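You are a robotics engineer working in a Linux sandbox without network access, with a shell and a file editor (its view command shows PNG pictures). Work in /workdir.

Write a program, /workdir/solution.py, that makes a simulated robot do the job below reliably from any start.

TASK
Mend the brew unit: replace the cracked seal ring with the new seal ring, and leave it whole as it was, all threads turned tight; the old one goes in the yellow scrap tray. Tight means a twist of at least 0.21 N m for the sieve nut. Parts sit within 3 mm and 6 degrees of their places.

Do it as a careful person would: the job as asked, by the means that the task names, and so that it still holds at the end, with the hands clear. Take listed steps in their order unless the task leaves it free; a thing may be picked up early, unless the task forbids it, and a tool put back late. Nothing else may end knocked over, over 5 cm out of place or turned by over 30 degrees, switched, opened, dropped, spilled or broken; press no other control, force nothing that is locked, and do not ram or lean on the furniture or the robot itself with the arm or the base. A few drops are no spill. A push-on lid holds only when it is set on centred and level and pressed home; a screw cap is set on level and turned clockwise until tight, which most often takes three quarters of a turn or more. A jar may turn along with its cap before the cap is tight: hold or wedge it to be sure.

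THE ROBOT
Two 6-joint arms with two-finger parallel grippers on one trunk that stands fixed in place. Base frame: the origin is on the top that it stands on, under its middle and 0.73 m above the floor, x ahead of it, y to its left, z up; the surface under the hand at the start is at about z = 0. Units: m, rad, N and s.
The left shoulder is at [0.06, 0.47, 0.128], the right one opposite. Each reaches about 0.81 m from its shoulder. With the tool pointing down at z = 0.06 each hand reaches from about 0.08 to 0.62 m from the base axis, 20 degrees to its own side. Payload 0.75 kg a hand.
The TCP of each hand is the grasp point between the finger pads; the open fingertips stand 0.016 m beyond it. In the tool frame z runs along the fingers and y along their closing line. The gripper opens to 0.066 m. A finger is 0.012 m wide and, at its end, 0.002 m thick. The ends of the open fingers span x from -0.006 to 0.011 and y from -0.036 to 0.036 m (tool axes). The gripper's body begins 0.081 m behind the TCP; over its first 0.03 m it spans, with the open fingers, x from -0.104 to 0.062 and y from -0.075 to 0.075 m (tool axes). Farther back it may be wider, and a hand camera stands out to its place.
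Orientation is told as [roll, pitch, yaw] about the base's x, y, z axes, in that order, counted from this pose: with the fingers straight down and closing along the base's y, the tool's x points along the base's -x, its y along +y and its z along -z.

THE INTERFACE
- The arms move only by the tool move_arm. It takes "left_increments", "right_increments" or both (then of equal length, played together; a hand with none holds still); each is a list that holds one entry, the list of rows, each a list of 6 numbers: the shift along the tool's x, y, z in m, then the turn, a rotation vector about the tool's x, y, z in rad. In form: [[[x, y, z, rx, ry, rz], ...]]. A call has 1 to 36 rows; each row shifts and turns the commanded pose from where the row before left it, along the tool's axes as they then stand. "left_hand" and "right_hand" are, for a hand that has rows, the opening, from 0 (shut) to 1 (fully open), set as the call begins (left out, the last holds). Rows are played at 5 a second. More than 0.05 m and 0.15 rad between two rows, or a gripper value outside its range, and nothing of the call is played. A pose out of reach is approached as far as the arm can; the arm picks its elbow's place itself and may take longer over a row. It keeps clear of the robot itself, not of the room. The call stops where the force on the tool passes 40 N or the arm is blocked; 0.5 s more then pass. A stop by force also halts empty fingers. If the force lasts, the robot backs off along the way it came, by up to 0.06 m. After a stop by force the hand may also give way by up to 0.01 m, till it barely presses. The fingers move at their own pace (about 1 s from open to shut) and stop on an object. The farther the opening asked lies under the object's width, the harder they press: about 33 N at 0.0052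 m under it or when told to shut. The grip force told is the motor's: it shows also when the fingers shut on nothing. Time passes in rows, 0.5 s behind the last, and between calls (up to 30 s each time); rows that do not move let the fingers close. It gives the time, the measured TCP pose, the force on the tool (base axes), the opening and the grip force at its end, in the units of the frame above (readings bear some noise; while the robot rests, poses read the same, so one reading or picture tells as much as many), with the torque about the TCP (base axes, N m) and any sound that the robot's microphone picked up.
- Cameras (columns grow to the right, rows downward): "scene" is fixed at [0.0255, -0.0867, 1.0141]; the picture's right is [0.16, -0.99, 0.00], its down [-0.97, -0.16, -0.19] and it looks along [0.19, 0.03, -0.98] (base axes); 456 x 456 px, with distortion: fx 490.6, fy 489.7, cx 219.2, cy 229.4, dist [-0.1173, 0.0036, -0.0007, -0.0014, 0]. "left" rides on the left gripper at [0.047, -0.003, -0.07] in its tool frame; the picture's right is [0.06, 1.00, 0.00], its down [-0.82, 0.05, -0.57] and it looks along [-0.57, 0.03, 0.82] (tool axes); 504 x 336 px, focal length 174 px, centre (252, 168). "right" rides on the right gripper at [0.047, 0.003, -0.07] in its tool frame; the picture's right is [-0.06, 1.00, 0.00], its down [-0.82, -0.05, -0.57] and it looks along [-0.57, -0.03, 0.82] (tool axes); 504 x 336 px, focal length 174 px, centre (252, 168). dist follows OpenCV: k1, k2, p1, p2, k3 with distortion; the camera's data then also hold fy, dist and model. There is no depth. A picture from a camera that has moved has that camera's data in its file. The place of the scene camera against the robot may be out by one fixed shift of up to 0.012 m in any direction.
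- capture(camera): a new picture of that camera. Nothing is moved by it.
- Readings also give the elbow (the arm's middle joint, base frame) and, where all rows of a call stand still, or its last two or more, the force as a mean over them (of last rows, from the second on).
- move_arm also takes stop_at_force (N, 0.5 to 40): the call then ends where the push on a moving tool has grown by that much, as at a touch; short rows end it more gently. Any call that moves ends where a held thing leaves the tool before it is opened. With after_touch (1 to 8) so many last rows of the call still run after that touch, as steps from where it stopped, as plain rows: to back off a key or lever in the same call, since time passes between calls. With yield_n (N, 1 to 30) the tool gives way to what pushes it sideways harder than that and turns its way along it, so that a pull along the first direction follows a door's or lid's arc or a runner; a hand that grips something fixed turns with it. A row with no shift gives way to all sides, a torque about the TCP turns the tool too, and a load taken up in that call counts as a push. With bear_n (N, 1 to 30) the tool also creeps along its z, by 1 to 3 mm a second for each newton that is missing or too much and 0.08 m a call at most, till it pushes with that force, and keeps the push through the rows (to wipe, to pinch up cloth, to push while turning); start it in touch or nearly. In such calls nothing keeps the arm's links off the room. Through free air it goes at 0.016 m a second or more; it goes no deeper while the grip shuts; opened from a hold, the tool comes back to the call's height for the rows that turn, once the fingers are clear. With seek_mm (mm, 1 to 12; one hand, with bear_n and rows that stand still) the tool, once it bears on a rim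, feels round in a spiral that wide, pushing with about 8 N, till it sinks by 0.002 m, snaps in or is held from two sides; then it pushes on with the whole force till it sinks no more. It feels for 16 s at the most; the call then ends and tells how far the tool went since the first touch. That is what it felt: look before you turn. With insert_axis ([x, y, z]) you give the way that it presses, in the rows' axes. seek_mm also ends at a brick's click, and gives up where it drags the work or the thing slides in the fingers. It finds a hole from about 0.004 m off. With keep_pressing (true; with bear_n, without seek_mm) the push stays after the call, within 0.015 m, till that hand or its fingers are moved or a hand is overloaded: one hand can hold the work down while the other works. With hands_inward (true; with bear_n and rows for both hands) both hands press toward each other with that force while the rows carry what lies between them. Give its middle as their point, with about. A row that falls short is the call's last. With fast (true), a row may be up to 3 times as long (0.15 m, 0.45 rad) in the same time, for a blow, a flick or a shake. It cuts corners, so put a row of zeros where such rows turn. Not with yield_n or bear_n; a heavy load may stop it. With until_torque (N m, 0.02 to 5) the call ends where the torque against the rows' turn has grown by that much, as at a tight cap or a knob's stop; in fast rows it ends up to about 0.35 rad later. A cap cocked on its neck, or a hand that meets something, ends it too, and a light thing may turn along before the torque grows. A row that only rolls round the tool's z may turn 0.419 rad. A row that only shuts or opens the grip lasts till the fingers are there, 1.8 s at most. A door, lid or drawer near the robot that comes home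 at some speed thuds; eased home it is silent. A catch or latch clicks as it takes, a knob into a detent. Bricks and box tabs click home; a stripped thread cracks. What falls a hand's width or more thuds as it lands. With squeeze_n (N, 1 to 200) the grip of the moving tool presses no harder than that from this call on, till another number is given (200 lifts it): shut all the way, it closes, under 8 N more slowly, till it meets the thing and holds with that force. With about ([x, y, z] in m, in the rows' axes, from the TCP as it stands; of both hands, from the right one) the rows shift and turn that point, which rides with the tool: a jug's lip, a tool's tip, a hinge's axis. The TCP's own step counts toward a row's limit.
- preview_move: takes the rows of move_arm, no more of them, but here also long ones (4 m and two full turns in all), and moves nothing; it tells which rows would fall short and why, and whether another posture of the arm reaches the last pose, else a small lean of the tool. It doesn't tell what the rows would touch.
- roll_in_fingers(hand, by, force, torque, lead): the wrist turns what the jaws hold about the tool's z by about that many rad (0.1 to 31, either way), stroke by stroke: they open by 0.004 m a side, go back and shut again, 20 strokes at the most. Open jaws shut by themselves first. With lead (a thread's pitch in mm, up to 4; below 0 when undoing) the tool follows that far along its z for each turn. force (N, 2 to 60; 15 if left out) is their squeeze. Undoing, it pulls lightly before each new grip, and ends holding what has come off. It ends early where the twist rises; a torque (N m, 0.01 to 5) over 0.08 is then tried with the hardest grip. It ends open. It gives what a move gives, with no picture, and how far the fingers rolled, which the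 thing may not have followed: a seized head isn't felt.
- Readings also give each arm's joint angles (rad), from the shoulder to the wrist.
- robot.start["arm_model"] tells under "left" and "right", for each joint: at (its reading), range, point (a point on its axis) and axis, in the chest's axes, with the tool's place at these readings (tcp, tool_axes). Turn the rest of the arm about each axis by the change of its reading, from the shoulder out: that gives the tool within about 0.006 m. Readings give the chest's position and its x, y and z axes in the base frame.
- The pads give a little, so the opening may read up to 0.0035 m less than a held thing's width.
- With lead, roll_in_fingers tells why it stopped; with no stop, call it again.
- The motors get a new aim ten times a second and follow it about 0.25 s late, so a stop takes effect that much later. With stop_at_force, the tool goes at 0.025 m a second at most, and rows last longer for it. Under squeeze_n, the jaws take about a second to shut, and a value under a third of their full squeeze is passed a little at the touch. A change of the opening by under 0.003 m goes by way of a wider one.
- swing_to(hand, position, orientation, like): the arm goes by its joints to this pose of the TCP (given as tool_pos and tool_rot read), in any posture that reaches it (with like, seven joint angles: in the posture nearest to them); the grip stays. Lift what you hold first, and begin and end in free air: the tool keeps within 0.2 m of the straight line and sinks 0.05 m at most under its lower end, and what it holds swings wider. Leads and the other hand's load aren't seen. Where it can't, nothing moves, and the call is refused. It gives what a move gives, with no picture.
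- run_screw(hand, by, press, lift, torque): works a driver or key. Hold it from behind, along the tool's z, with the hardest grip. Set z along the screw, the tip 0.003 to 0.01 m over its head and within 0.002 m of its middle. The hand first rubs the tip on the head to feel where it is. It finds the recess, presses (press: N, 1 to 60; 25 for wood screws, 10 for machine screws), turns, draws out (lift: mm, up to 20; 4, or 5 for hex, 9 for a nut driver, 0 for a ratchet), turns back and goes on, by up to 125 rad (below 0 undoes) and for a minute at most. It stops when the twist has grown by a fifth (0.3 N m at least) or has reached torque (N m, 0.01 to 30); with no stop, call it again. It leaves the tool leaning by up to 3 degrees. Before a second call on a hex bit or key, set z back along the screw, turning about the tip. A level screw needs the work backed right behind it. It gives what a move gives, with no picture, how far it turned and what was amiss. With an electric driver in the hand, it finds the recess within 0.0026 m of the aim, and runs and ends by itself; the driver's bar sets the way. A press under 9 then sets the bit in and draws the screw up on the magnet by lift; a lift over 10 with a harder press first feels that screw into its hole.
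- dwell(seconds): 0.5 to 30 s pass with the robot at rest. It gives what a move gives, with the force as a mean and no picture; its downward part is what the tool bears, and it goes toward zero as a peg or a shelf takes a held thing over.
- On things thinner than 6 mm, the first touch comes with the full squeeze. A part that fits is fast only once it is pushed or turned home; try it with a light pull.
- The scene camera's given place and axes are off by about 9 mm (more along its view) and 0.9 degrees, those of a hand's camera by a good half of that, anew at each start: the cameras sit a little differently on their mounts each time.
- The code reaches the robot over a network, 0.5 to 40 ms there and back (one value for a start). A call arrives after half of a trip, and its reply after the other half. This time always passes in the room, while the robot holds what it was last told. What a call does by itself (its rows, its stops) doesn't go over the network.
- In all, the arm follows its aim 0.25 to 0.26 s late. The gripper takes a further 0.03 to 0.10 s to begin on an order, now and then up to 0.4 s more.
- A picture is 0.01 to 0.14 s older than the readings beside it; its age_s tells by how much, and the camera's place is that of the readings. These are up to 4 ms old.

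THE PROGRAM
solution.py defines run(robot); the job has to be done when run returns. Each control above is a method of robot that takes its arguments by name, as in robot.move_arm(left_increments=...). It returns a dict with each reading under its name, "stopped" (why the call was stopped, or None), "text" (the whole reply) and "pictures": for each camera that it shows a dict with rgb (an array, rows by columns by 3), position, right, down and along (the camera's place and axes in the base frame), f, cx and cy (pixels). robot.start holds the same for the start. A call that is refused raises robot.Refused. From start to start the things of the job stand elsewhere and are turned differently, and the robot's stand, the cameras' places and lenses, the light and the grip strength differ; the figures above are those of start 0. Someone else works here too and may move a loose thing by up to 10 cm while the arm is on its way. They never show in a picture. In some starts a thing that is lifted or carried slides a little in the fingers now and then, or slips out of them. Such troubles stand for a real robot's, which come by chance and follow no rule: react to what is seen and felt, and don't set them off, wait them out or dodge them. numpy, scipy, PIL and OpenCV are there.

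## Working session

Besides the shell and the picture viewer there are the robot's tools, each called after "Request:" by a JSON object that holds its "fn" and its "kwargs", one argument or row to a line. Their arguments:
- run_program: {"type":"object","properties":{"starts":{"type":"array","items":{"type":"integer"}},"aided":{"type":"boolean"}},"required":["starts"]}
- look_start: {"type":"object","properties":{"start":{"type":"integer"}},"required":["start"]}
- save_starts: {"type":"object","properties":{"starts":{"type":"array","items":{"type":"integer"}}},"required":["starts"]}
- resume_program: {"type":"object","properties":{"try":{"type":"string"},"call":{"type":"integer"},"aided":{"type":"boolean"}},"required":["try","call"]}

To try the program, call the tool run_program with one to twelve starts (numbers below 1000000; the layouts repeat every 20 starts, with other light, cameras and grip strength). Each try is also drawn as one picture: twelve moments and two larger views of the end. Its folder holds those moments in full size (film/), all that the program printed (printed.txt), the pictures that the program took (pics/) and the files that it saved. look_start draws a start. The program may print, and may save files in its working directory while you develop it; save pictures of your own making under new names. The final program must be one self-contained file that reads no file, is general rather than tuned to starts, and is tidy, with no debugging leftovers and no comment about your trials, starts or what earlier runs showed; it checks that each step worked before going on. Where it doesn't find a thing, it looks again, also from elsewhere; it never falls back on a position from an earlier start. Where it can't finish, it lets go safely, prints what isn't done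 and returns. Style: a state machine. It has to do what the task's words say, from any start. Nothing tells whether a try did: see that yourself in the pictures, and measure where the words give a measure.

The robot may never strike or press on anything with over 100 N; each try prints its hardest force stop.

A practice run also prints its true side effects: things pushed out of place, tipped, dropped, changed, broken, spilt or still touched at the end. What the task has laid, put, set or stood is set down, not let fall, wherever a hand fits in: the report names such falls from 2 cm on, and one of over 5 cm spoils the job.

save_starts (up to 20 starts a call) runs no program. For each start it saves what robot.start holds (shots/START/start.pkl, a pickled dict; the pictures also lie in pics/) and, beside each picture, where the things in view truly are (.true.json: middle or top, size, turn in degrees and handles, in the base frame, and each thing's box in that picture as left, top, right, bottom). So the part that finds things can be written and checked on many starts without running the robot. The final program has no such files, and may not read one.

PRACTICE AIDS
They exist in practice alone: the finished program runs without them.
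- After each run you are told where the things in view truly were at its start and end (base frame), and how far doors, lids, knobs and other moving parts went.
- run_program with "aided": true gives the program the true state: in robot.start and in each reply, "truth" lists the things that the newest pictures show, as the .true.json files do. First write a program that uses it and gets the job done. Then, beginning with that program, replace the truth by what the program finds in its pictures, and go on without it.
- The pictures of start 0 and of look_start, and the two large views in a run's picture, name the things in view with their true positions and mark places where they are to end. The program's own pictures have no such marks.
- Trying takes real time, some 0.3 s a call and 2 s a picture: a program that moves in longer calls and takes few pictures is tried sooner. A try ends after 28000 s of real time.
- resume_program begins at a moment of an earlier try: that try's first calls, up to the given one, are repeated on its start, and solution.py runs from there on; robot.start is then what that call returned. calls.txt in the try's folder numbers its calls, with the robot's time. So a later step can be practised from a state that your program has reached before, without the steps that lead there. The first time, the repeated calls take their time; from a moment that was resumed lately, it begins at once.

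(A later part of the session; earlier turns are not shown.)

View /workdir/v/l.png

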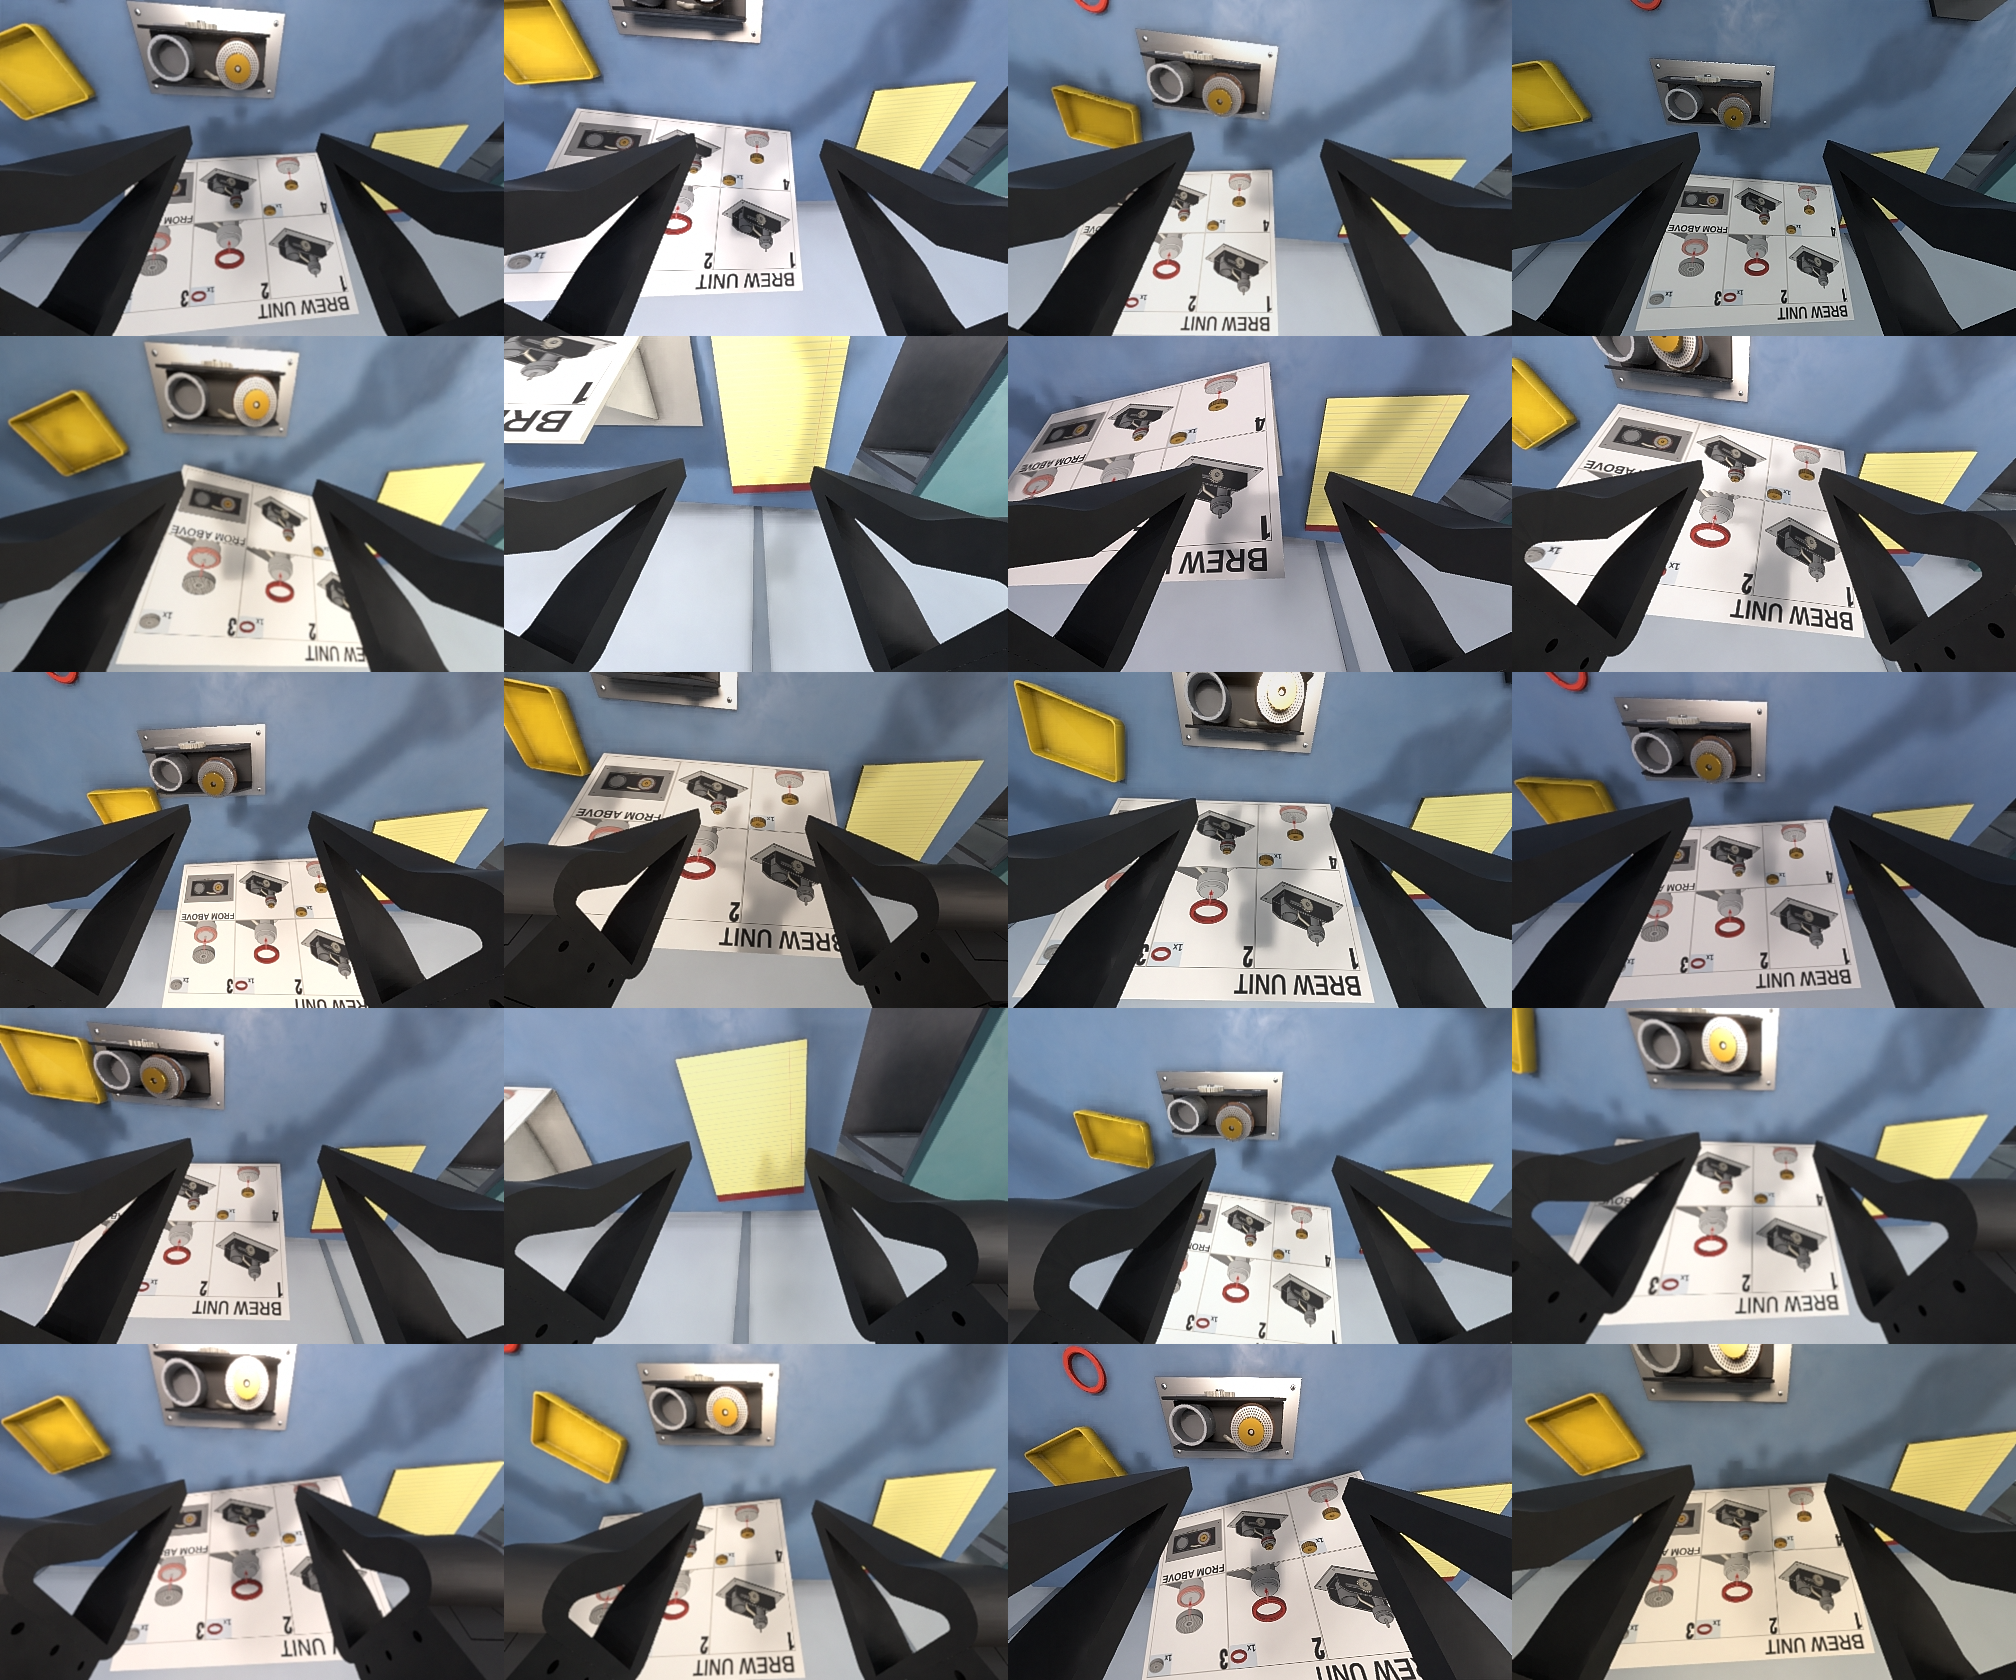

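```bash
cd /workdir; python3 -c "
import pickle,json,numpy as np
from scipy.spatial.transform import Rotation as Ro
np.set_printoptions(precision=4,suppress=True,linewidth=200)
R0=np.diag([-1,1,-1.])
for i in range(20):
    d=pickle.load(open(f'shots/{i}/start.pkl','rb'))
    for h in ['left','right']:
        R=Ro.from_euler('xyz',d[h+'_tool_rot']).as_matrix()@R0
        c=d['pictures'][h]
        print(i,h,R.T@(c['position']-d[h+'_tool_pos']),R.T@c['right'],R.T@c['along'],c['f'],c['cx'],c['cy'],list(c.keys())[-3:])
"
cat > solution.py <<'E'
import numpy as np, time, pickle
def run(robot):
    print(robot.start.keys(), [a for a in dir(robot) if not a.startswith('_')])
    print(robot.start.get('truth'))
    t=time.time()
    r=robot.move_arm(left_increments=[[[0.02,0,0.02,0,0,0]]*2+[[0]*6]*2])
    print(time.time()-t, r['text'], r.keys(), list(r['pictures'].keys()))
    t=time.time()
    r=robot.capture(camera='left')
    print(time.time()-t, r['text'], r.keys(), list(r['pictures'].keys()), r.get('truth'))
    t=time.time()
    r=robot.preview_move(left_increments=[[[0.02,-0.5,0.02,0,0,0]]])
    print(time.time()-t, r['text'], r.keys())
    r=robot.dwell(seconds=1)
    print(r['text'])
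    r=robot.move_arm(left_increments=[[[-0.01,0,0.025,0,0,0]]*3+[[0]*6]*2])
    print(r['text'])
    r=robot.capture(camera='left')
    r=robot.move_arm(left_increments=[[[0]*6]*2],left_hand=0)
    print(r['text'])
    r=robot.capture(camera='left')
    r=robot.move_arm(left_increments=[[[0]*6]],left_hand=0.5)
    print(r['text'])
    r=robot.capture(camera='left')
E
```

```text
0 left [ 0.047  -0.0041 -0.0691] [ 0.0585  0.9983 -0.0019] [-0.575   0.0352  0.8173] 174.3 252.0 168.0 ['cy', 'age_s', 'rgb']
0 right [ 0.0482  0.0028 -0.0698] [-0.06    0.9982 -0.0019] [-0.5748 -0.033   0.8177] 174.3 252.0 168.0 ['cy', 'age_s', 'rgb']
1 left [ 0.0485 -0.0032 -0.069 ] [0.0607 0.9982 0.0009] [-0.5756  0.0343  0.817 ] 174.3 252.0 168.0 ['cy', 'age_s', 'rgb']
1 right [ 0.0479  0.0037 -0.0697] [-0.0583  0.9982  0.0006] [-0.5762 -0.0341  0.8167] 174.3 252.0 168.0 ['cy', 'age_s', 'rgb']
2 left [ 0.0463 -0.0019 -0.0691] [0.0615 0.9981 0.0004] [-0.5748  0.0351  0.8175] 174.3 252.0 168.0 ['cy', 'age_s', 'rgb']
2 right [ 0.0463  0.0023 -0.0692] [-0.0596  0.9982 -0.0001] [-0.5754 -0.0344  0.8172] 174.3 252.0 168.0 ['cy', 'age_s', 'rgb']
3 left [ 0.0468 -0.0018 -0.0693] [ 0.0608  0.9982 -0.0004] [-0.5731  0.0353  0.8189] 174.3 252.0 168.0 ['cy', 'age_s', 'rgb']
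3 right [ 0.0462  0.0026 -0.0697] [-0.0591  0.9982  0.0002] [-0.5731 -0.0342  0.8187] 174.3 252.0 168.0 ['cy', 'age_s', 'rgb']
4 left [ 0.048  -0.002  -0.0693] [0.0604 0.9982 0.0007] [-0.5751  0.0342  0.8173] 174.3 252.0 168.0 ['cy', 'age_s', 'rgb']
4 right [ 0.0468  0.0032 -0.0696] [-0.0591  0.9983 -0.    ] [-0.5764 -0.034   0.8165] 174.3 252.0 168.0 ['cy', 'age_s', 'rgb']
5 left [ 0.0477 -0.0019 -0.069 ] [0.0597 0.9982 0.0005] [-0.5718  0.0337  0.8196] 174.3 252.0 168.0 ['cy', 'age_s', 'rgb']
5 right [ 0.0468  0.0037 -0.0695] [-0.0597  0.9982  0.0001] [-0.5723 -0.0343  0.8193] 174.3 252.0 168.0 ['cy', 'age_s', 'rgb']
6 left [ 0.0475 -0.0016 -0.069 ] [0.0599 0.9982 0.0003] [-0.5736  0.034   0.8184] 174.3 252.0 168.0 ['cy', 'age_s', 'rgb']
6 right [ 0.0463  0.0033 -0.0698] [-0.0593  0.9982  0.0009] [-0.5746 -0.0349  0.8176] 174.3 252.0 168.0 ['cy', 'age_s', 'rgb']
7 left [ 0.0476 -0.0015 -0.0688] [ 0.0591  0.9982 -0.0001] [-0.5734  0.034   0.8186] 174.3 252.0 168.0 ['cy', 'age_s', 'rgb']
7 right [ 0.0464  0.0029 -0.0697] [-0.0607  0.9981 -0.0008] [-0.5735 -0.0343  0.8185] 174.3 252.0 168.0 ['cy', 'age_s', 'rgb']
8 left [ 0.046  -0.0023 -0.069 ] [ 0.0602  0.9982 -0.002 ] [-0.5737  0.0363  0.8184] 174.3 252.0 168.0 ['cy', 'age_s', 'rgb']
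8 right [ 0.0469  0.0022 -0.0697] [-0.061   0.9981 -0.0008] [-0.5746 -0.0345  0.8177] 174.3 252.0 168.0 ['cy', 'age_s', 'rgb']
9 left [ 0.047  -0.0018 -0.0688] [ 0.06    0.9982 -0.    ] [-0.5742  0.0345  0.8179] 174.3 252.0 168.0 ['cy', 'age_s', 'rgb']
9 right [ 0.0464  0.0032 -0.07  ] [-0.0588  0.9983  0.0003] [-0.5746 -0.0341  0.8177] 174.3 252.0 168.0 ['cy', 'age_s', 'rgb']
10 left [ 0.0462 -0.0033 -0.0689] [ 0.0602  0.9982 -0.0001] [-0.5734  0.0347  0.8186] 174.3 252.0 168.0 ['cy', 'age_s', 'rgb']
10 right [ 0.0479  0.0019 -0.0698] [-0.0587  0.9983 -0.0016] [-0.5738 -0.0324  0.8184] 174.3 252.0 168.0 ['cy', 'age_s', 'rgb']
11 left [ 0.0464 -0.0018 -0.0689] [ 0.0584  0.9983 -0.0005] [-0.5745  0.034   0.8178] 174.3 252.0 168.0 ['cy', 'age_s', 'rgb']
11 right [ 0.0467  0.0025 -0.0697] [-0.0616  0.9982 -0.0007] [-0.5748 -0.0349  0.8175] 174.3 252.0 168.0 ['cy', 'age_s', 'rgb']
12 left [ 0.0471 -0.0017 -0.069 ] [ 0.0606  0.9982 -0.0013] [-0.5731  0.0357  0.8188] 174.3 252.0 168.0 ['cy', 'age_s', 'rgb']
12 right [ 0.0462  0.0031 -0.0696] [-0.0586  0.9983 -0.001 ] [-0.5728 -0.0328  0.819 ] 174.3 252.0 168.0 ['cy', 'age_s', 'rgb']
13 left [ 0.0469 -0.0038 -0.0697] [0.0587 0.9983 0.0003] [-0.5741  0.0335  0.818 ] 174.3 252.0 168.0 ['cy', 'age_s', 'rgb']
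13 right [ 0.0483  0.0027 -0.0697] [-0.0609  0.9982  0.0003] [-0.5741 -0.0352  0.818 ] 174.3 252.0 168.0 ['cy', 'age_s', 'rgb']
14 left [ 0.0472 -0.0018 -0.069 ] [ 0.0613  0.998  -0.0004] [-0.5734  0.0356  0.8185] 174.3 252.0 168.0 ['cy', 'age_s', 'rgb']
14 right [ 0.0463  0.0027 -0.0699] [-0.0574  0.9984 -0.0005] [-0.5731 -0.0325  0.8188] 174.3 252.0 168.0 ['cy', 'age_s', 'rgb']
15 left [ 0.0486 -0.0023 -0.0691] [0.06   0.9981 0.0004] [-0.5751  0.0343  0.8173] 174.3 252.0 168.0 ['cy', 'age_s', 'rgb']
15 right [ 0.0473  0.0041 -0.0695] [-0.0602  0.9982  0.0008] [-0.5754 -0.0354  0.817 ] 174.3 252.0 168.0 ['cy', 'age_s', 'rgb']
16 left [ 0.0479 -0.0022 -0.0694] [ 0.0594  0.9982 -0.0014] [-0.5734  0.0353  0.8185] 174.3 252.0 168.0 ['cy', 'age_s', 'rgb']
16 right [ 0.0466  0.0034 -0.0697] [-0.0599  0.9982 -0.0009] [-0.5733 -0.0337  0.8187] 174.3 252.0 168.0 ['cy', 'age_s', 'rgb']
17 left [ 0.0479 -0.0035 -0.0692] [ 0.0588  0.9983 -0.0007] [-0.5749  0.0343  0.8175] 174.3 252.0 168.0 ['cy', 'age_s', 'rgb']
17 right [ 0.048   0.0033 -0.0696] [-0.0602  0.9982 -0.0004] [-0.5744 -0.0343  0.8179] 174.3 252.0 168.0 ['cy', 'age_s', 'rgb']
18 left [ 0.0467 -0.0015 -0.0692] [ 0.0598  0.9982 -0.0004] [-0.5725  0.0346  0.8191] 174.3 252.0 168.0 ['cy', 'age_s', 'rgb']
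18 right [ 0.0465  0.0023 -0.0697] [-0.0601  0.9982 -0.0009] [-0.5724 -0.0338  0.8193] 174.3 252.0 168.0 ['cy', 'age_s', 'rgb']
19 left [ 0.0464 -0.0015 -0.0688] [ 0.0599  0.9982 -0.0009] [-0.5737  0.0353  0.8183] 174.3 252.0 168.0 ['cy', 'age_s', 'rgb']
19 right [ 0.0459  0.0022 -0.0697] [-0.0581  0.9983 -0.0006] [-0.574  -0.0329  0.8181] 174.3 252.0 168.0 ['cy', 'age_s', 'rgb']
```

Request:
{"fn": "run_program", "kwargs": {
  "starts": [0],
  "aided": true
}}

```text
start 0: the program ran to its end; ended at 7 s after 10 calls; force stops 0; side effects: none; picture: runs/002_start0/film.png
truly, at the start (base frame, m): new seal ring middle [0.178, -0.146, 0.004], turned 31.0 degrees; shower sieve middle [0.26, 0.09, 0.105], turned -90.0 degrees; sieve nut middle [0.26, 0.09, 0.118], turned -90.0 degrees; cracked seal ring middle [0.26, 0.09, 0.096], turned -90.0 degrees; yellow scrap tray top [0.299, -0.226, 0.004], turned -71.0 degrees; scrap tray middle [0.299, -0.226, 0.013], turned -71.0 degrees; leaflet middle [0.547, 0.077, 0.133], turned -86.0 degrees
truly, at the end (base frame, m): new seal ring middle [0.178, -0.146, 0.004], turned 31.0 degrees; shower sieve middle [0.26, 0.09, 0.105], turned -90.0 degrees; sieve nut middle [0.26, 0.09, 0.118], turned -90.0 degrees; cracked seal ring middle [0.26, 0.09, 0.096], turned -90.0 degrees; yellow scrap tray top [0.299, -0.226, 0.004], turned -71.0 degrees; scrap tray middle [0.299, -0.226, 0.013], turned -71.0 degrees; leaflet middle [0.547, 0.077, 0.133], turned -86.0 degrees
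4.5
left_tool_pos: [0.2614, 0.0945, 0.1649]
left_tool_rot: [0.002, 0.003, -0.005]
left_force: [0.7, -1.8, 4.2]
left_mean force: [0.44, -0.95, 3.64]
left_wrist_torque: [0.15, 0.17, 0.03]
left_width: 0.0661
left_finger_force: 0.1
left_joint angles: [1.079, 0.241, 0.0, 1.464, 0.002, 1.438, 1.072]
left_elbow: [0.1218, 0.3565, 0.4042]
right_tool_pos: [0.3013, -0.1854, 0.2759]
right_tool_rot: [-0.011, 0.007, 0.005]
right_force: [1.0, 0.0, 0.1]
right_mean force: [0.19, 0.14, 0.4]
right_wrist_torque: [-0.01, 0.09, -0.01]
right_width: 0.066
right_finger_force: 0.0
right_joint angles: [0.869, 0.07, 0.0, 1.326, -0.002, 1.759, 0.862]
right_elbow: [0.1105, -0.4098, 0.424]
left joints allow a turn about the tool's z of: [4.014, -1.92]
chest position: [-0.0002, -0.0, 0.128]
chest axes: [[1.0, 0.0, 0.0], [0.0, 1.0, 0.0], [0.0, 0.0, 1.0]]
t: 6.2
left_tool_pos: [0.2617, 0.0945, 0.163]
left_tool_rot: [0.004, 0.002, -0.007]
left_force: [0.9, 0.2, 3.4]
left_mean force: [0.5, -0.84, 3.67]
left_wrist_torque: [0.13, 0.18, -0.03]
left_width: 0.0
left_finger_force: 22.9
left_joint angles: [1.079, 0.244, 0.0, 1.468, 0.0, 1.435, 1.07]
left_elbow: [0.1232, 0.355, 0.4064]
right_tool_pos: [0.3013, -0.1854, 0.2759]
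right_tool_rot: [-0.011, 0.007, 0.005]
right_force: [0.0, 0.6, 0.1]
right_mean force: [0.43, 0.1, 0.34]
right_wrist_torque: [-0.05, 0.11, 0.03]
right_width: 0.066
right_finger_force: 0.0
right_joint angles: [0.869, 0.07, 0.0, 1.326, -0.002, 1.759, 0.862]
right_elbow: [0.1105, -0.4098, 0.424]
left joints allow a turn about the tool's z of: [4.014, -1.92]
chest position: [-0.0002, -0.0, 0.128]
chest axes: [[1.0, 0.0, 0.0], [0.0, 1.0, 0.0], [0.0, 0.0, 1.0]]
t: 7.4
left_tool_pos: [0.2615, 0.0945, 0.1627]
left_tool_rot: [0.005, 0.004, -0.009]
left_force: [-2.5, 3.7, -0.1]
left_mean force: [-1.73, 3.37, 0.6]
left_wrist_torque: [-0.07, -0.15, 0.05]
left_width: 0.033
left_finger_force: 0.0
left_joint angles: [1.079, 0.244, 0.0, 1.468, 0.002, 1.436, 1.068]
left_elbow: [0.1232, 0.355, 0.4064]
right_tool_pos: [0.3013, -0.1854, 0.2759]
right_tool_rot: [-0.011, 0.007, 0.005]
right_force: [-0.1, 0.1, -0.6]
right_mean force: [0.33, -0.11, 0.14]
right_wrist_torque: [0.0, 0.14, 0.02]
right_width: 0.066
right_finger_force: 0.0
right_joint angles: [0.869, 0.07, 0.0, 1.326, -0.002, 1.759, 0.862]
right_elbow: [0.1105, -0.4098, 0.424]
left joints allow a turn about the tool's z of: [4.014, -1.92]
chest position: [-0.0002, -0.0, 0.128]
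chest axes: [[1.0, 0.0, 0.0], [0.0, 1.0, 0.0], [0.0, 0.0, 1.0]]
```

```bash
cd /workdir; ls -R runs | head -60; head -c 7000 runs/002_start0/printed.txt; cat runs/002_start0/calls.txt
```

```text
runs:
002_start0

runs/002_start0:
calls.txt
film
film.png
pics
printed.txt
solution.py

runs/002_start0/film:
00_0s.png
01_0s.png
02_0s.png
03_6s.png
04_6s.png
05_6s.png
06_6s.png
07_6s.png
08_6s.png
09_7s.png
10_7s.png
11_7s.png

runs/002_start0/pics:
000_left.json
000_left.png
000_right.json
000_right.png
000_scene.json
000_scene.png
002_left.json
002_left.png
006_left.json
006_left.png
009_left.json
009_left.png
011_left.json
011_left.png
dict_keys(['stopped', 'text', 't', 'left_tool_pos', 'left_tool_rot', 'left_force', 'left_wrist_torque', 'left_width', 'left_finger_force', 'left_joint angles', 'left_elbow', 'right_tool_pos', 'right_tool_rot', 'right_force', 'right_wrist_torque', 'right_width', 'right_finger_force', 'right_joint angles', 'right_elbow', 'chest position', 'chest axes', 'truth', 'pictures', 'arm_model']) ['Refused', 'start']
[{'name': 'new seal ring', 'centre': [0.178, -0.146, 0.004], 'size': [0.054, 0.054, 0.008], 'yaw': 31.0, 'tilt': 0, 'foot_top_z': [0.0, 0.008]}, {'name': 'shower sieve', 'centre': [0.26, 0.09, 0.105], 'size': [0.049, 0.047, 0.01], 'yaw': -90.0, 'tilt': 0, 'foot_top_z': [0.1, 0.11]}, {'name': 'sieve nut', 'centre': [0.26, 0.09, 0.118], 'size': [0.028, 0.027, 0.016], 'yaw': -90.0, 'tilt': 0, 'foot_top_z': [0.11, 0.126]}, {'name': 'cracked seal ring', 'centre': [0.26, 0.09, 0.096], 'size': [0.054, 0.054, 0.008], 'yaw': -90.0, 'tilt': 0, 'foot_top_z': [0.092, 0.1]}, {'name': 'yellow scrap tray', 'top': [0.299, -0.226, 0.004], 'size': [0.124, 0.094], 'yaw': -71.0}, {'name': 'scrap tray', 'centre': [0.299, -0.226, 0.013], 'size': [0.13, 0.1, 0.025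], 'yaw': -71.0, 'tilt': 0, 'foot_top_z': [0.0, 0.025]}, {'name': 'leaflet', 'centre': [0.547, 0.077, 0.133], 'size': [0.42, 0.193, 0.265], 'yaw': -86.0, 'tilt': 0, 'foot_top_z': [0.0, 0.265]}]
0.7056617736816406 t: 1.3
left_tool_pos: [0.2343, 0.0925, 0.2309]
left_tool_rot: [0.024, 0.014, -0.009]
left_force: [6.3, -12.4, 5.0]
left_mean force: [5.51, -12.26, 4.15]
left_wrist_torque: [0.16, 0.16, -0.01]
left_width: 0.0661
left_finger_force: 0.0
left_joint angles: [1.138, 0.215, 0.0, 1.281, 0.002, 1.674, 1.127]
left_elbow: [0.111, 0.3594, 0.4068]
right_tool_pos: [0.3013, -0.1855, 0.2759]
right_tool_rot: [-0.011, 0.007, 0.005]
right_force: [0.7, -0.2, 1.0]
right_mean force: [0.52, 0.12, 0.18]
right_wrist_torque: [-0.03, 0.12, 0.01]
right_width: 0.066
right_finger_force: 0.1
right_joint angles: [0.869, 0.07, 0.0, 1.326, -0.002, 1.759, 0.862]
right_elbow: [0.1105, -0.4098, 0.424]
left joints allow a turn about the tool's z of: [4.189, -1.92]
chest position: [-0.0002, -0.0, 0.128]
chest axes: [[1.0, 0.0, 0.0], [0.0, 1.0, 0.0], [0.0, 0.0, 1.0]] dict_keys(['stopped', 'text', 't', 'left_tool_pos', 'left_tool_rot', 'left_force', 'left_mean force', 'left_wrist_torque', 'left_width', 'left_finger_force', 'left_joint angles', 'left_elbow', 'right_tool_pos', 'right_tool_rot', 'right_force', 'right_mean force', 'right_wrist_torque', 'right_width', 'right_finger_force', 'right_joint angles', 'right_elbow', "left joints allow a turn about the tool's z of", 'chest position', 'chest axes', 'truth', 'pictures']) []
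0.44409632682800293 taken dict_keys(['stopped', 'text', 'taken', 'truth', 'pictures']) ['left'] [{'name': 'new seal ring', 'centre': [0.178, -0.146, 0.004], 'size': [0.054, 0.054, 0.008], 'yaw': 31.0, 'tilt': 0, 'foot_top_z': [0.0, 0.008]}, {'name': 'shower sieve', 'centre': [0.26, 0.09, 0.105], 'size': [0.049, 0.047, 0.01], 'yaw': -90.0, 'tilt': 0, 'foot_top_z': [0.1, 0.11]}, {'name': 'sieve nut', 'centre': [0.26, 0.09, 0.118], 'size': [0.028, 0.027, 0.016], 'yaw': -90.0, 'tilt': 0, 'foot_top_z': [0.11, 0.126]}, {'name': 'cracked seal ring', 'centre': [0.26, 0.09, 0.096], 'size': [0.054, 0.054, 0.008], 'yaw': -90.0, 'tilt': 0, 'foot_top_z': [0.092, 0.1]}, {'name': 'yellow scrap tray', 'top': [0.299, -0.226, 0.004], 'size': [0.124, 0.094], 'yaw': -71.0}, {'name': 'scrap tray', 'centre': [0.299, -0.226, 0.013], 'size': [0.13, 0.1, 0.025], 'yaw': -71.0, 'tilt': 0, 'foot_top_z': [0.0, 0.025]}, {'name': 'leaflet', 'centre': [0.547, 0.077, 0.133], 'size': [0.42, 0.193, 0.265], 'yaw': -86.0, 'tilt': 0, 'foot_top_z': [0.0, 0.265]}]
0.18583226203918457 left hand would fall short: row 1 (row 1: the arm is stretched; short by 0.381 m and 0.0 rad; no clear posture reaches the last pose from here) dict_keys(['stopped', 'text', 'left hand would fall short', 'truth', 'pictures'])
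t: 2.9
left_tool_pos: [0.2342, 0.0927, 0.231]
left_tool_rot: [0.024, 0.014, -0.009]
left_force: [6.1, -12.6, 3.7]
left_mean force: [6.05, -12.62, 4.27]
left_wrist_torque: [0.16, 0.17, -0.01]
left_width: 0.0661
left_finger_force: 0.0
left_joint angles: [1.138, 0.215, 0.0, 1.283, 0.002, 1.674, 1.127]
left_elbow: [0.1095, 0.3603, 0.4111]
right_tool_pos: [0.3013, -0.1855, 0.2759]
right_tool_rot: [-0.011, 0.007, 0.005]
right_force: [1.1, 0.4, 0.8]
right_mean force: [0.4, -0.09, 0.33]
right_wrist_torque: [-0.05, 0.07, 0.0]
right_width: 0.066
right_finger_force: 0.0
right_joint angles: [0.869, 0.07, 0.0, 1.326, -0.002, 1.759, 0.862]
right_elbow: [0.1105, -0.4098, 0.424]
chest position: [-0.0002, -0.0, 0.128]
chest axes: [[1.0, 0.0, 0.0], [0.0, 1.0, 0.0], [0.0, 0.0, 1.0]]
t: 4.5
left_tool_pos: [0.2614, 0.0945, 0.1649]
left_tool_rot: [0.002, 0.003, -0.005]
left_force: [0.7, -1.8, 4.2]
left_mean force: [0.44, -0.95, 3.64]
left_wrist_torque: [0.15, 0.17, 0.03]
left_width: 0.0661
left_finger_force: 0.1
left_joint angles: [1.079, 0.241, 0.0, 1.464, 0.002, 1.438, 1.072]
left_elbow: [0.1218, 0.3565, 0.4042]
right_tool_pos: [0.3013, -0.1854, 0.2759]
right_tool_rot: [-0.011, 0.007, 0.005]
right_force: [1.0, 0.0, 0.1]
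right_mean force: [0.19, 0.14, 0.4]
right_wrist_torque: [-0.01, 0.09, -0.01]
right_width: 0.066
right_finger_force: 0.0
right_joint angles: [0.869, 0.07, 0.0, 1.326, -0.002, 1.759, 0.862]
right_elbow: [0.1105, -0.4098, 0.424]
left joints allow a turn about the tool's z of: [4.014, -1.92]
chest position: [-0.0002, -0.0, 0.128]
chest axes: [[1.0, 0.0, 0.0], [0.0, 1.0, 0.0], [0.0, 0.0, 1.0]]
t: 6.2
left_tool_pos: [0.2617, 0.0945, 0.163]
left_tool_rot: [0.004, 0.002, -0.007]
left_force: [0.9, 0.2, 3.4]
left_mean force: [0.5, -0.84, 3.67]
left_wrist_torque: [0.13, 0.18, -0.03]
left_width: 0.0
left_finger_force: 22.9
left_joint angles: [1.079, 0.244, 0.0, 1.468, 0.0, 1.435, 1.07]
left_elbow: [0.1232, 0.355, 0.4064]
right_tool_pos: [0.3013, -0.1854, 0.2759]
right_tool_rot: [-0.011, 0.007, 0.005]
right_force: [0.0, 0.6, 0.1]
right_mean force: [0.43, 0.1, 0.34]
right_wrist_torque: [-0.05, 0.11, 0.03]
right_width: 0.066
right_finger_force: 0.0
right_joint angles: [0.869, 0.07, 0.0, 1.326, -0.002, 1.759, 0.862]
right_elbow: [0.1105, -0.4098, 0.424]
left joints allow a turn about the tool's z of: [4.014, -1.92]
chest position: [-0.0002, -0.0, 0.128]
chest axes: [[1.0, 0.0, 0.0], [0.0, 1.0, 0.0], [0.0, 0.0, 1.0]]
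t: 7.4
left_tool_pos: [0.2615, 0.0945, 0.1627]
left_tool_rot: [0.005, 0.004, -0.009]
left_force: [-2.5, 3.7, -0.1]
left_mean force: [-1.73, 3.37, 0.6]
left_wrist_torque: [-0.07, -0.15, 0.05]
left_width: 0.033
left_finger_force: 0.0
left_joint angles: [1.079, 0.244, 0.0, 1.468, 0.002, 1.436, 1.068]
left_elbow: [0.1232, 0.355, 0.4064]
right_tool_pos: [0.3013, -0.1854, 0.2759]
right_tool_rot: [-0.011, 0.007, 0.005]
right_force: [-0.1, 0.1, -0.6]
right_mean force: [0.33, -0.11, 0.14]
right_wrist_torque: [0.0, 0.14, 0.02]
right_width: 0.066
right_finger_force: 0.0
right_joint angles: [0.869,1 1.3 s move_arm
2 1.4 s capture
3 1.4 s preview_move
4 2.9 s dwell
5 4.5 s move_arm
6 4.5 s capture
7 6.2 s move_arm
8 6.3 s capture
9 7.4 s move_arm
10 7.4 s capture
```

View /workdir/runs/002_start0/film.png

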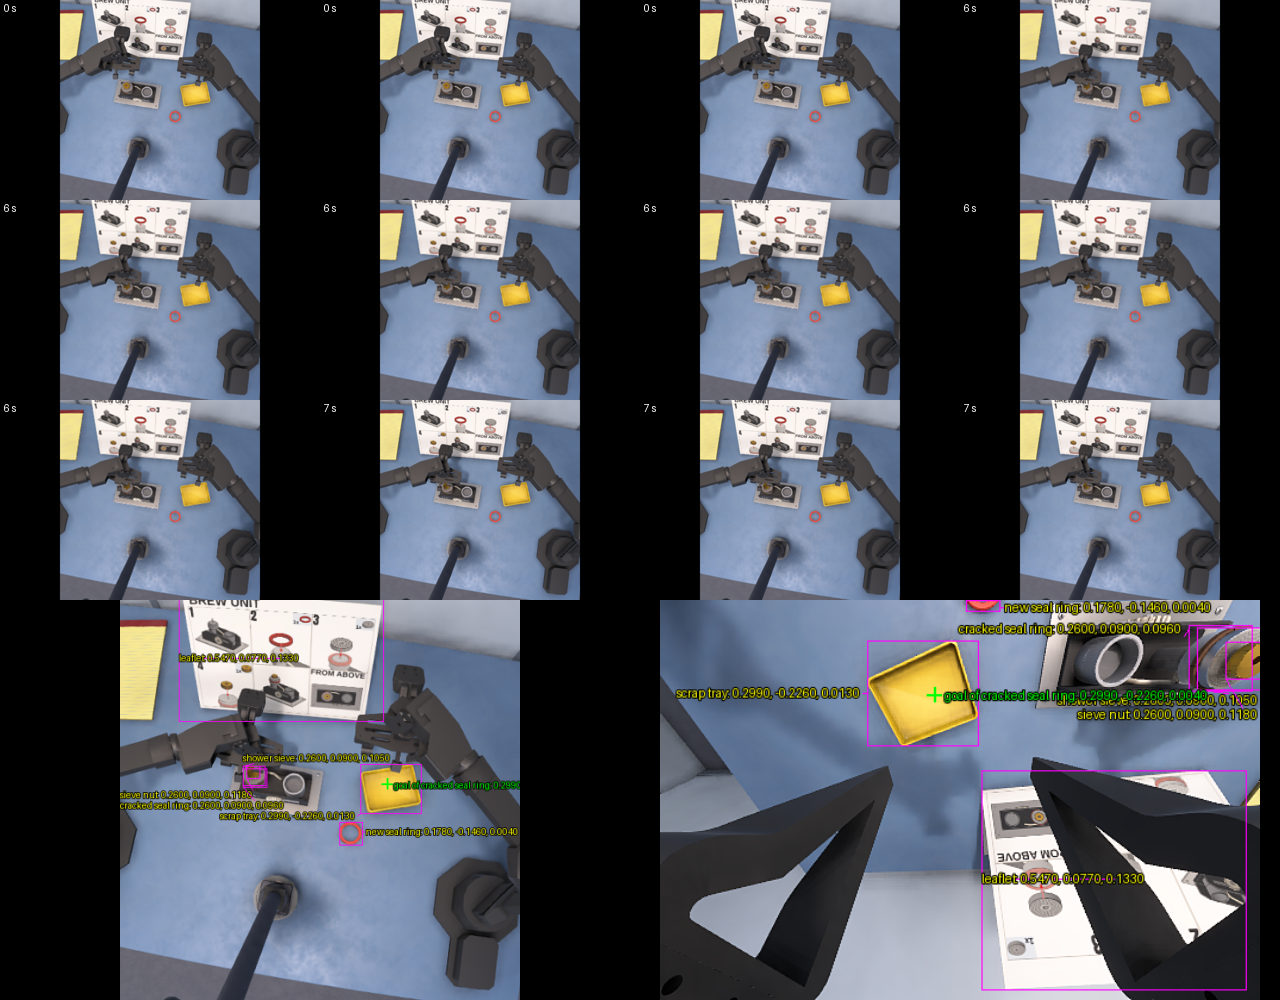

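```bash
cd /workdir; python3 -c "
import cv2,numpy as np
ims=[cv2.resize(cv2.imread(f'runs/002_start0/pics/{i:03d}_left.png'),None,fx=2,fy=2,interpolation=cv2.INTER_CUBIC) for i in (2,6,9,11)]
cv2.imwrite(f'v/l.png',np.vstack([np.hstack(ims[k*2:k*2+2]) for k in range(2)]))
"
```

```text
(no output)
```

View /workdir/v/l.png

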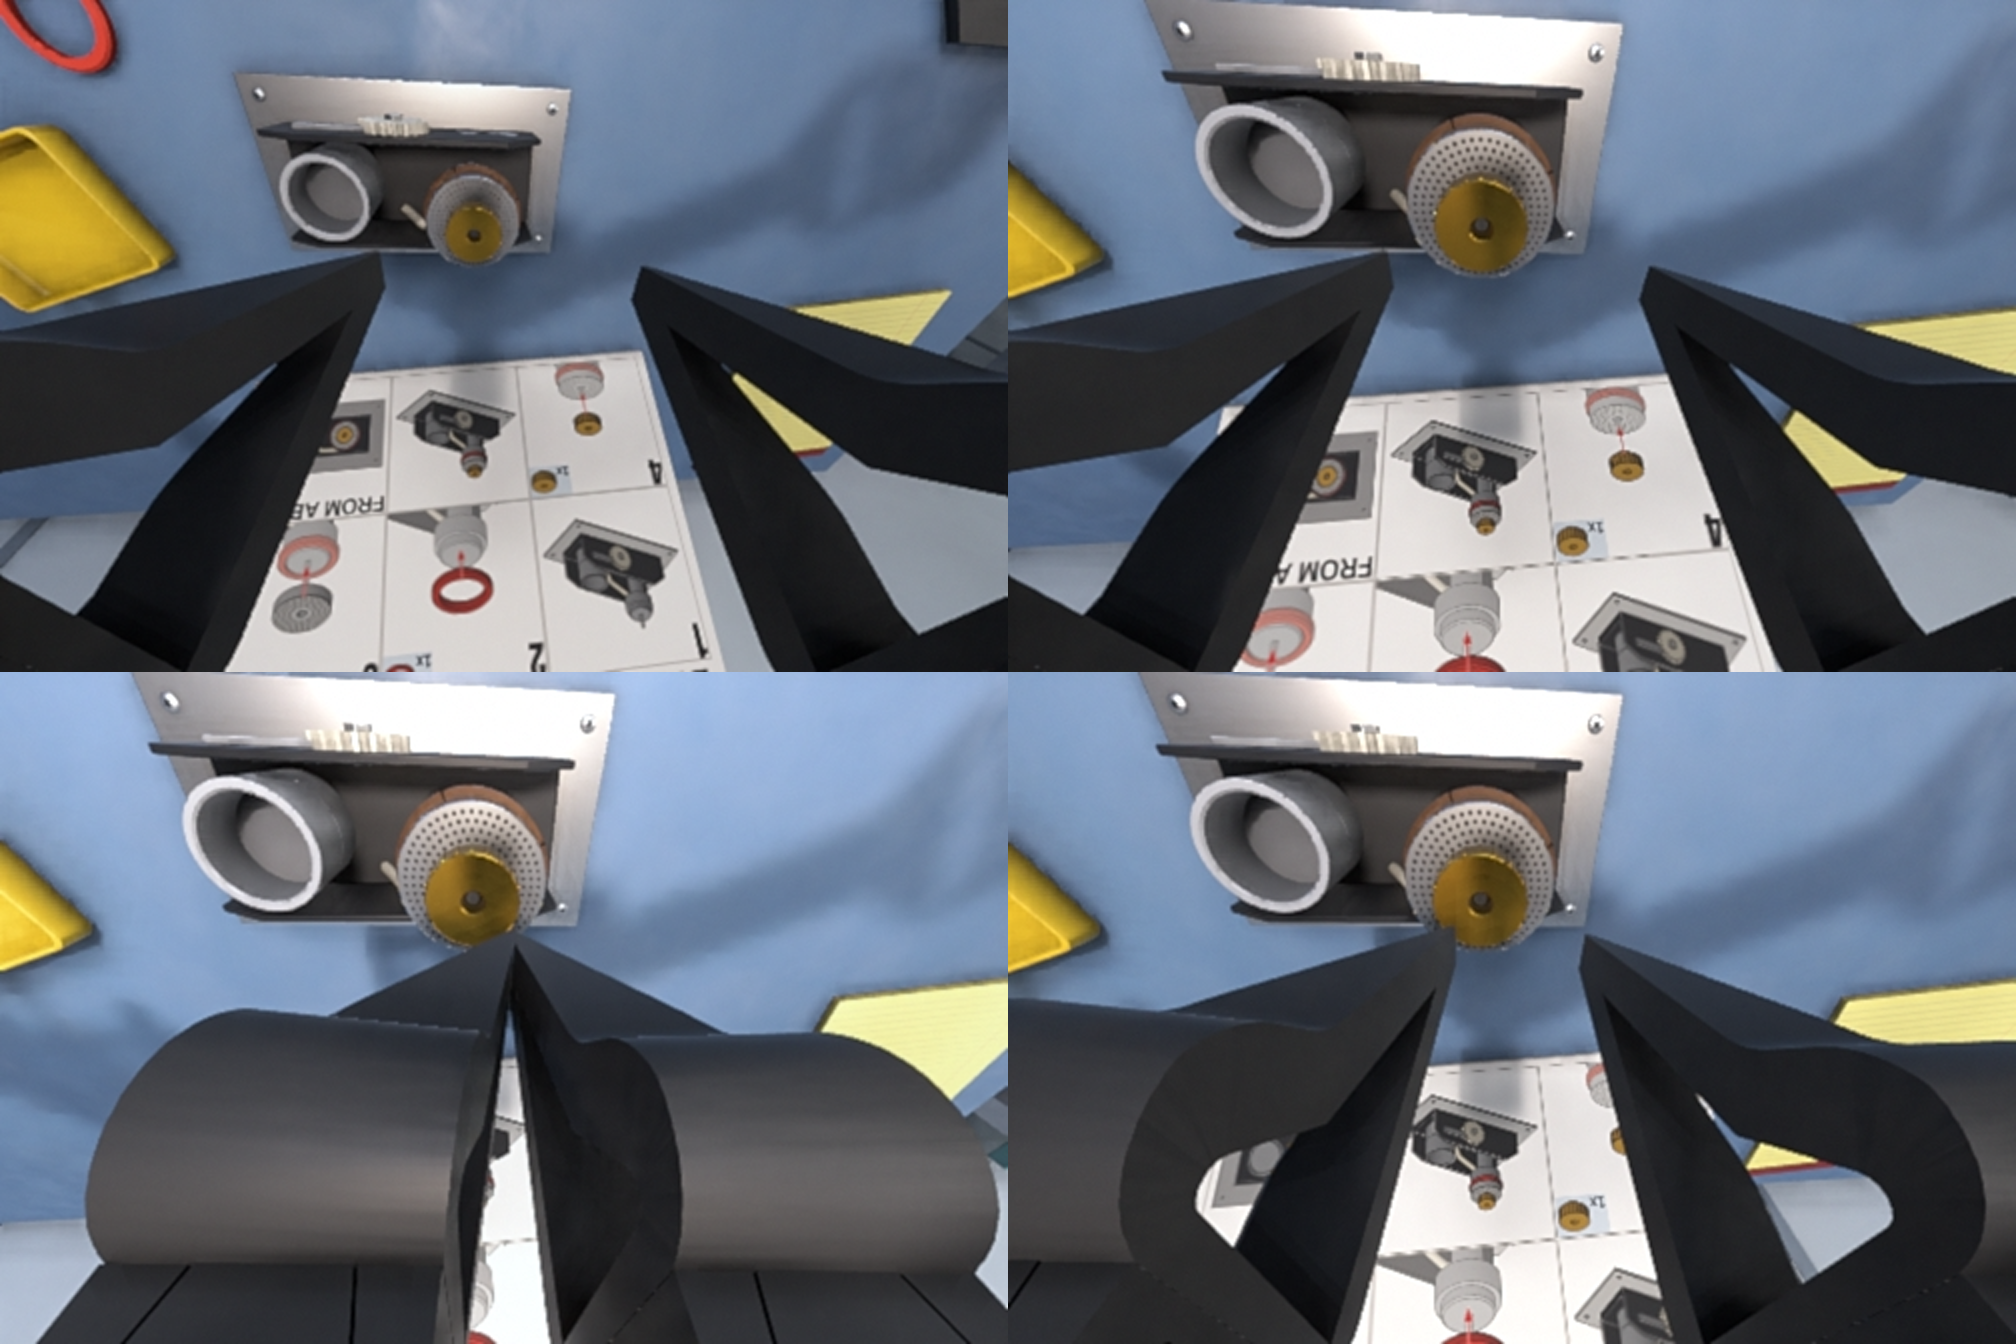

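```bash
cd /workdir; cat > solution.py <<'E'
import numpy as np, time, pickle, os
from scipy.spatial.transform import Rotation as Ro
R0=np.diag([-1,1,-1.])
def run(robot):
    print(os.getcwd())
    log=[]
    def mv(rows,tag,pic=False,**k):
        r=robot.move_arm(left_increments=[rows],**k)
        print(tag,r['t'],r['left_tool_pos'],r['left_tool_rot'],r['left_joint angles'],r.get('left_mean force',r['left_force']),r['left_wrist_torque'],r['stopped'])
        p=robot.capture(camera='left')['pictures']['left'] if pic else None
        log.append((tag,rows,r,p))
    Z=[0]*6
    mv([Z,Z],'zero')
    mv([Z,Z],'zero')
    mv([[0.012,0,0.03,0,0,0]]*3+[Z]*2,'down',True)
    for i in range(3): mv([Z,Z],'zero',True)
    for ax in range(3):
        for s in [1]*6+[-1]*12+[1]*6:
            row=[0]*6; row[ax]=0.002*s
            mv([row,Z,Z],f'ax{ax}{s:+d}',True)
    pickle.dump((robot.start,log),open('log.pkl','wb'))
E
```

```text
(no output)
```

Request:
{"fn": "run_program", "kwargs": {
  "starts": [0],
  "aided": true
}}

```text
start 0: the program ran to its end; ended at 90 s after 154 calls; force stops 0; side effects: none; picture: runs/003_start0/film.png
truly, at the start (base frame, m): new seal ring middle [0.178, -0.146, 0.004], turned 31.0 degrees; shower sieve middle [0.26, 0.09, 0.105], turned -90.0 degrees; sieve nut middle [0.26, 0.09, 0.118], turned -90.0 degrees; cracked seal ring middle [0.26, 0.09, 0.096], turned -90.0 degrees; yellow scrap tray top [0.299, -0.226, 0.004], turned -71.0 degrees; scrap tray middle [0.299, -0.226, 0.013], turned -71.0 degrees; leaflet middle [0.547, 0.077, 0.133], turned -86.0 degrees
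truly, at the end (base frame, m): new seal ring middle [0.178, -0.146, 0.004], turned 31.0 degrees; shower sieve middle [0.26, 0.09, 0.105], turned -90.0 degrees; sieve nut middle [0.26, 0.09, 0.118], turned -90.0 degrees; cracked seal ring middle [0.26, 0.09, 0.096], turned -90.0 degrees; yellow scrap tray top [0.299, -0.226, 0.004], turned -71.0 degrees; scrap tray middle [0.299, -0.226, 0.013], turned -71.0 degrees; leaflet middle [0.547, 0.077, 0.133], turned -86.0 degrees
7] [1.133, 0.216, 0.0, 1.477, 0.0, 1.477, 1.126] [0.91, -2.13, -2.67] [-0.18, -0.08, 0.0] None
ax2-1 72.8 [0.2362, 0.0947, 0.1723] [0.026, 0.012, -0.007] [1.133, 0.216, 0.0, 1.475, 0.0, 1.48, 1.126] [0.99, -1.84, -4.0] [-0.19, -0.08, 0.0] None
ax2-1 74.0 [0.2354, 0.0953, 0.1734] [0.029, 0.014, -0.007] [1.133, 0.216, 0.0, 1.471, 0.0, 1.487, 1.126] [0.03, 0.02, -5.31] [-0.22, -0.05, -0.03] None
ax2-1 75.1 [0.2357, 0.0944, 0.1767] [0.028, 0.012, -0.007] [1.133, 0.216, 0.0, 1.463, 0.0, 1.494, 1.126] [-0.44, 1.56, -5.23] [-0.18, -0.08, -0.01] None
ax2-1 76.3 [0.2355, 0.0951, 0.1778] [0.03, 0.014, -0.007] [1.133, 0.215, 0.0, 1.459, 0.0, 1.501, 1.126] [-0.29, -0.08, -5.33] [-0.14, -0.11, -0.01] None
ax2-1 77.5 [0.2356, 0.0951, 0.18] [0.03, 0.014, -0.007] [1.133, 0.215, 0.0, 1.452, 0.0, 1.508, 1.126] [-0.41, 0.51, -5.52] [-0.21, -0.07, 0.0] None
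ax2-1 78.6 [0.2357, 0.0948, 0.1814] [0.03, 0.014, -0.007] [1.133, 0.215, 0.0, 1.449, 0.0, 1.511, 1.126] [0.56, -1.59, -4.44] [-0.19, -0.11, -0.01] None
ax2-1 79.8 [0.2357, 0.095, 0.1837] [0.03, 0.014, -0.007] [1.133, 0.213, 0.0, 1.442, 0.0, 1.52, 1.126] [-0.18, -0.1, -5.65] [-0.21, -0.09, -0.01] None
ax2-1 81.0 [0.2358, 0.0945, 0.1859] [0.028, 0.014, -0.007] [1.133, 0.213, 0.0, 1.435, 0.0, 1.525, 1.126] [-0.74, 1.43, -5.04] [-0.21, -0.08, -0.02] None
ax2-1 82.1 [0.2359, 0.0942, 0.1881] [0.028, 0.012, -0.007] [1.133, 0.213, 0.0, 1.428, 0.0, 1.532, 1.126] [-0.82, 1.57, -5.03] [-0.21, -0.07, 0.0] None
ax2-1 83.3 [0.2356, 0.095, 0.1892] [0.031, 0.014, -0.007] [1.133, 0.213, 0.0, 1.424, 0.0, 1.539, 1.126] [-0.23, 0.57, -5.26] [-0.2, -0.12, -0.03] None
ax2+1 84.5 [0.2357, 0.0948, 0.1895] [0.029, 0.014, -0.007] [1.133, 0.213, 0.0, 1.424, 0.0, 1.538, 1.126] [0.64, -1.98, -2.03] [0.16, 0.1, 0.02] None
ax2+1 85.6 [0.2358, 0.0943, 0.1897] [0.026, 0.012, -0.007] [1.133, 0.211, 0.0, 1.424, 0.0, 1.536, 1.126] [1.9, -3.98, -0.46] [0.2, 0.11, -0.03] None
ax2+1 86.8 [0.2366, 0.0932, 0.1897] [0.021, 0.01, -0.007] [1.133, 0.211, 0.0, 1.424, 0.0, 1.529, 1.126] [3.66, -7.6, 2.33] [0.19, 0.08, -0.01] None
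ax2+1 88.0 [0.2369, 0.0924, 0.1886] [0.016, 0.007, -0.007] [1.133, 0.211, 0.0, 1.428, 0.0, 1.52, 1.126] [3.74, -7.85, 3.66] [0.19, 0.11, -0.03] None
ax2+1 89.2 [0.2366, 0.0927, 0.1869] [0.018, 0.008, -0.007] [1.133, 0.211, 0.0, 1.435, 0.0, 1.517, 1.126] [3.42, -7.63, 3.53] [0.18, 0.11, -0.01] None
ax2+1 90.3 [0.2366, 0.0927, 0.1854] [0.016, 0.007, -0.007] [1.133, 0.211, 0.0, 1.44, 0.0, 1.508, 1.126] [3.82, -7.7, 3.61] [0.19, 0.09, -0.01] None
```

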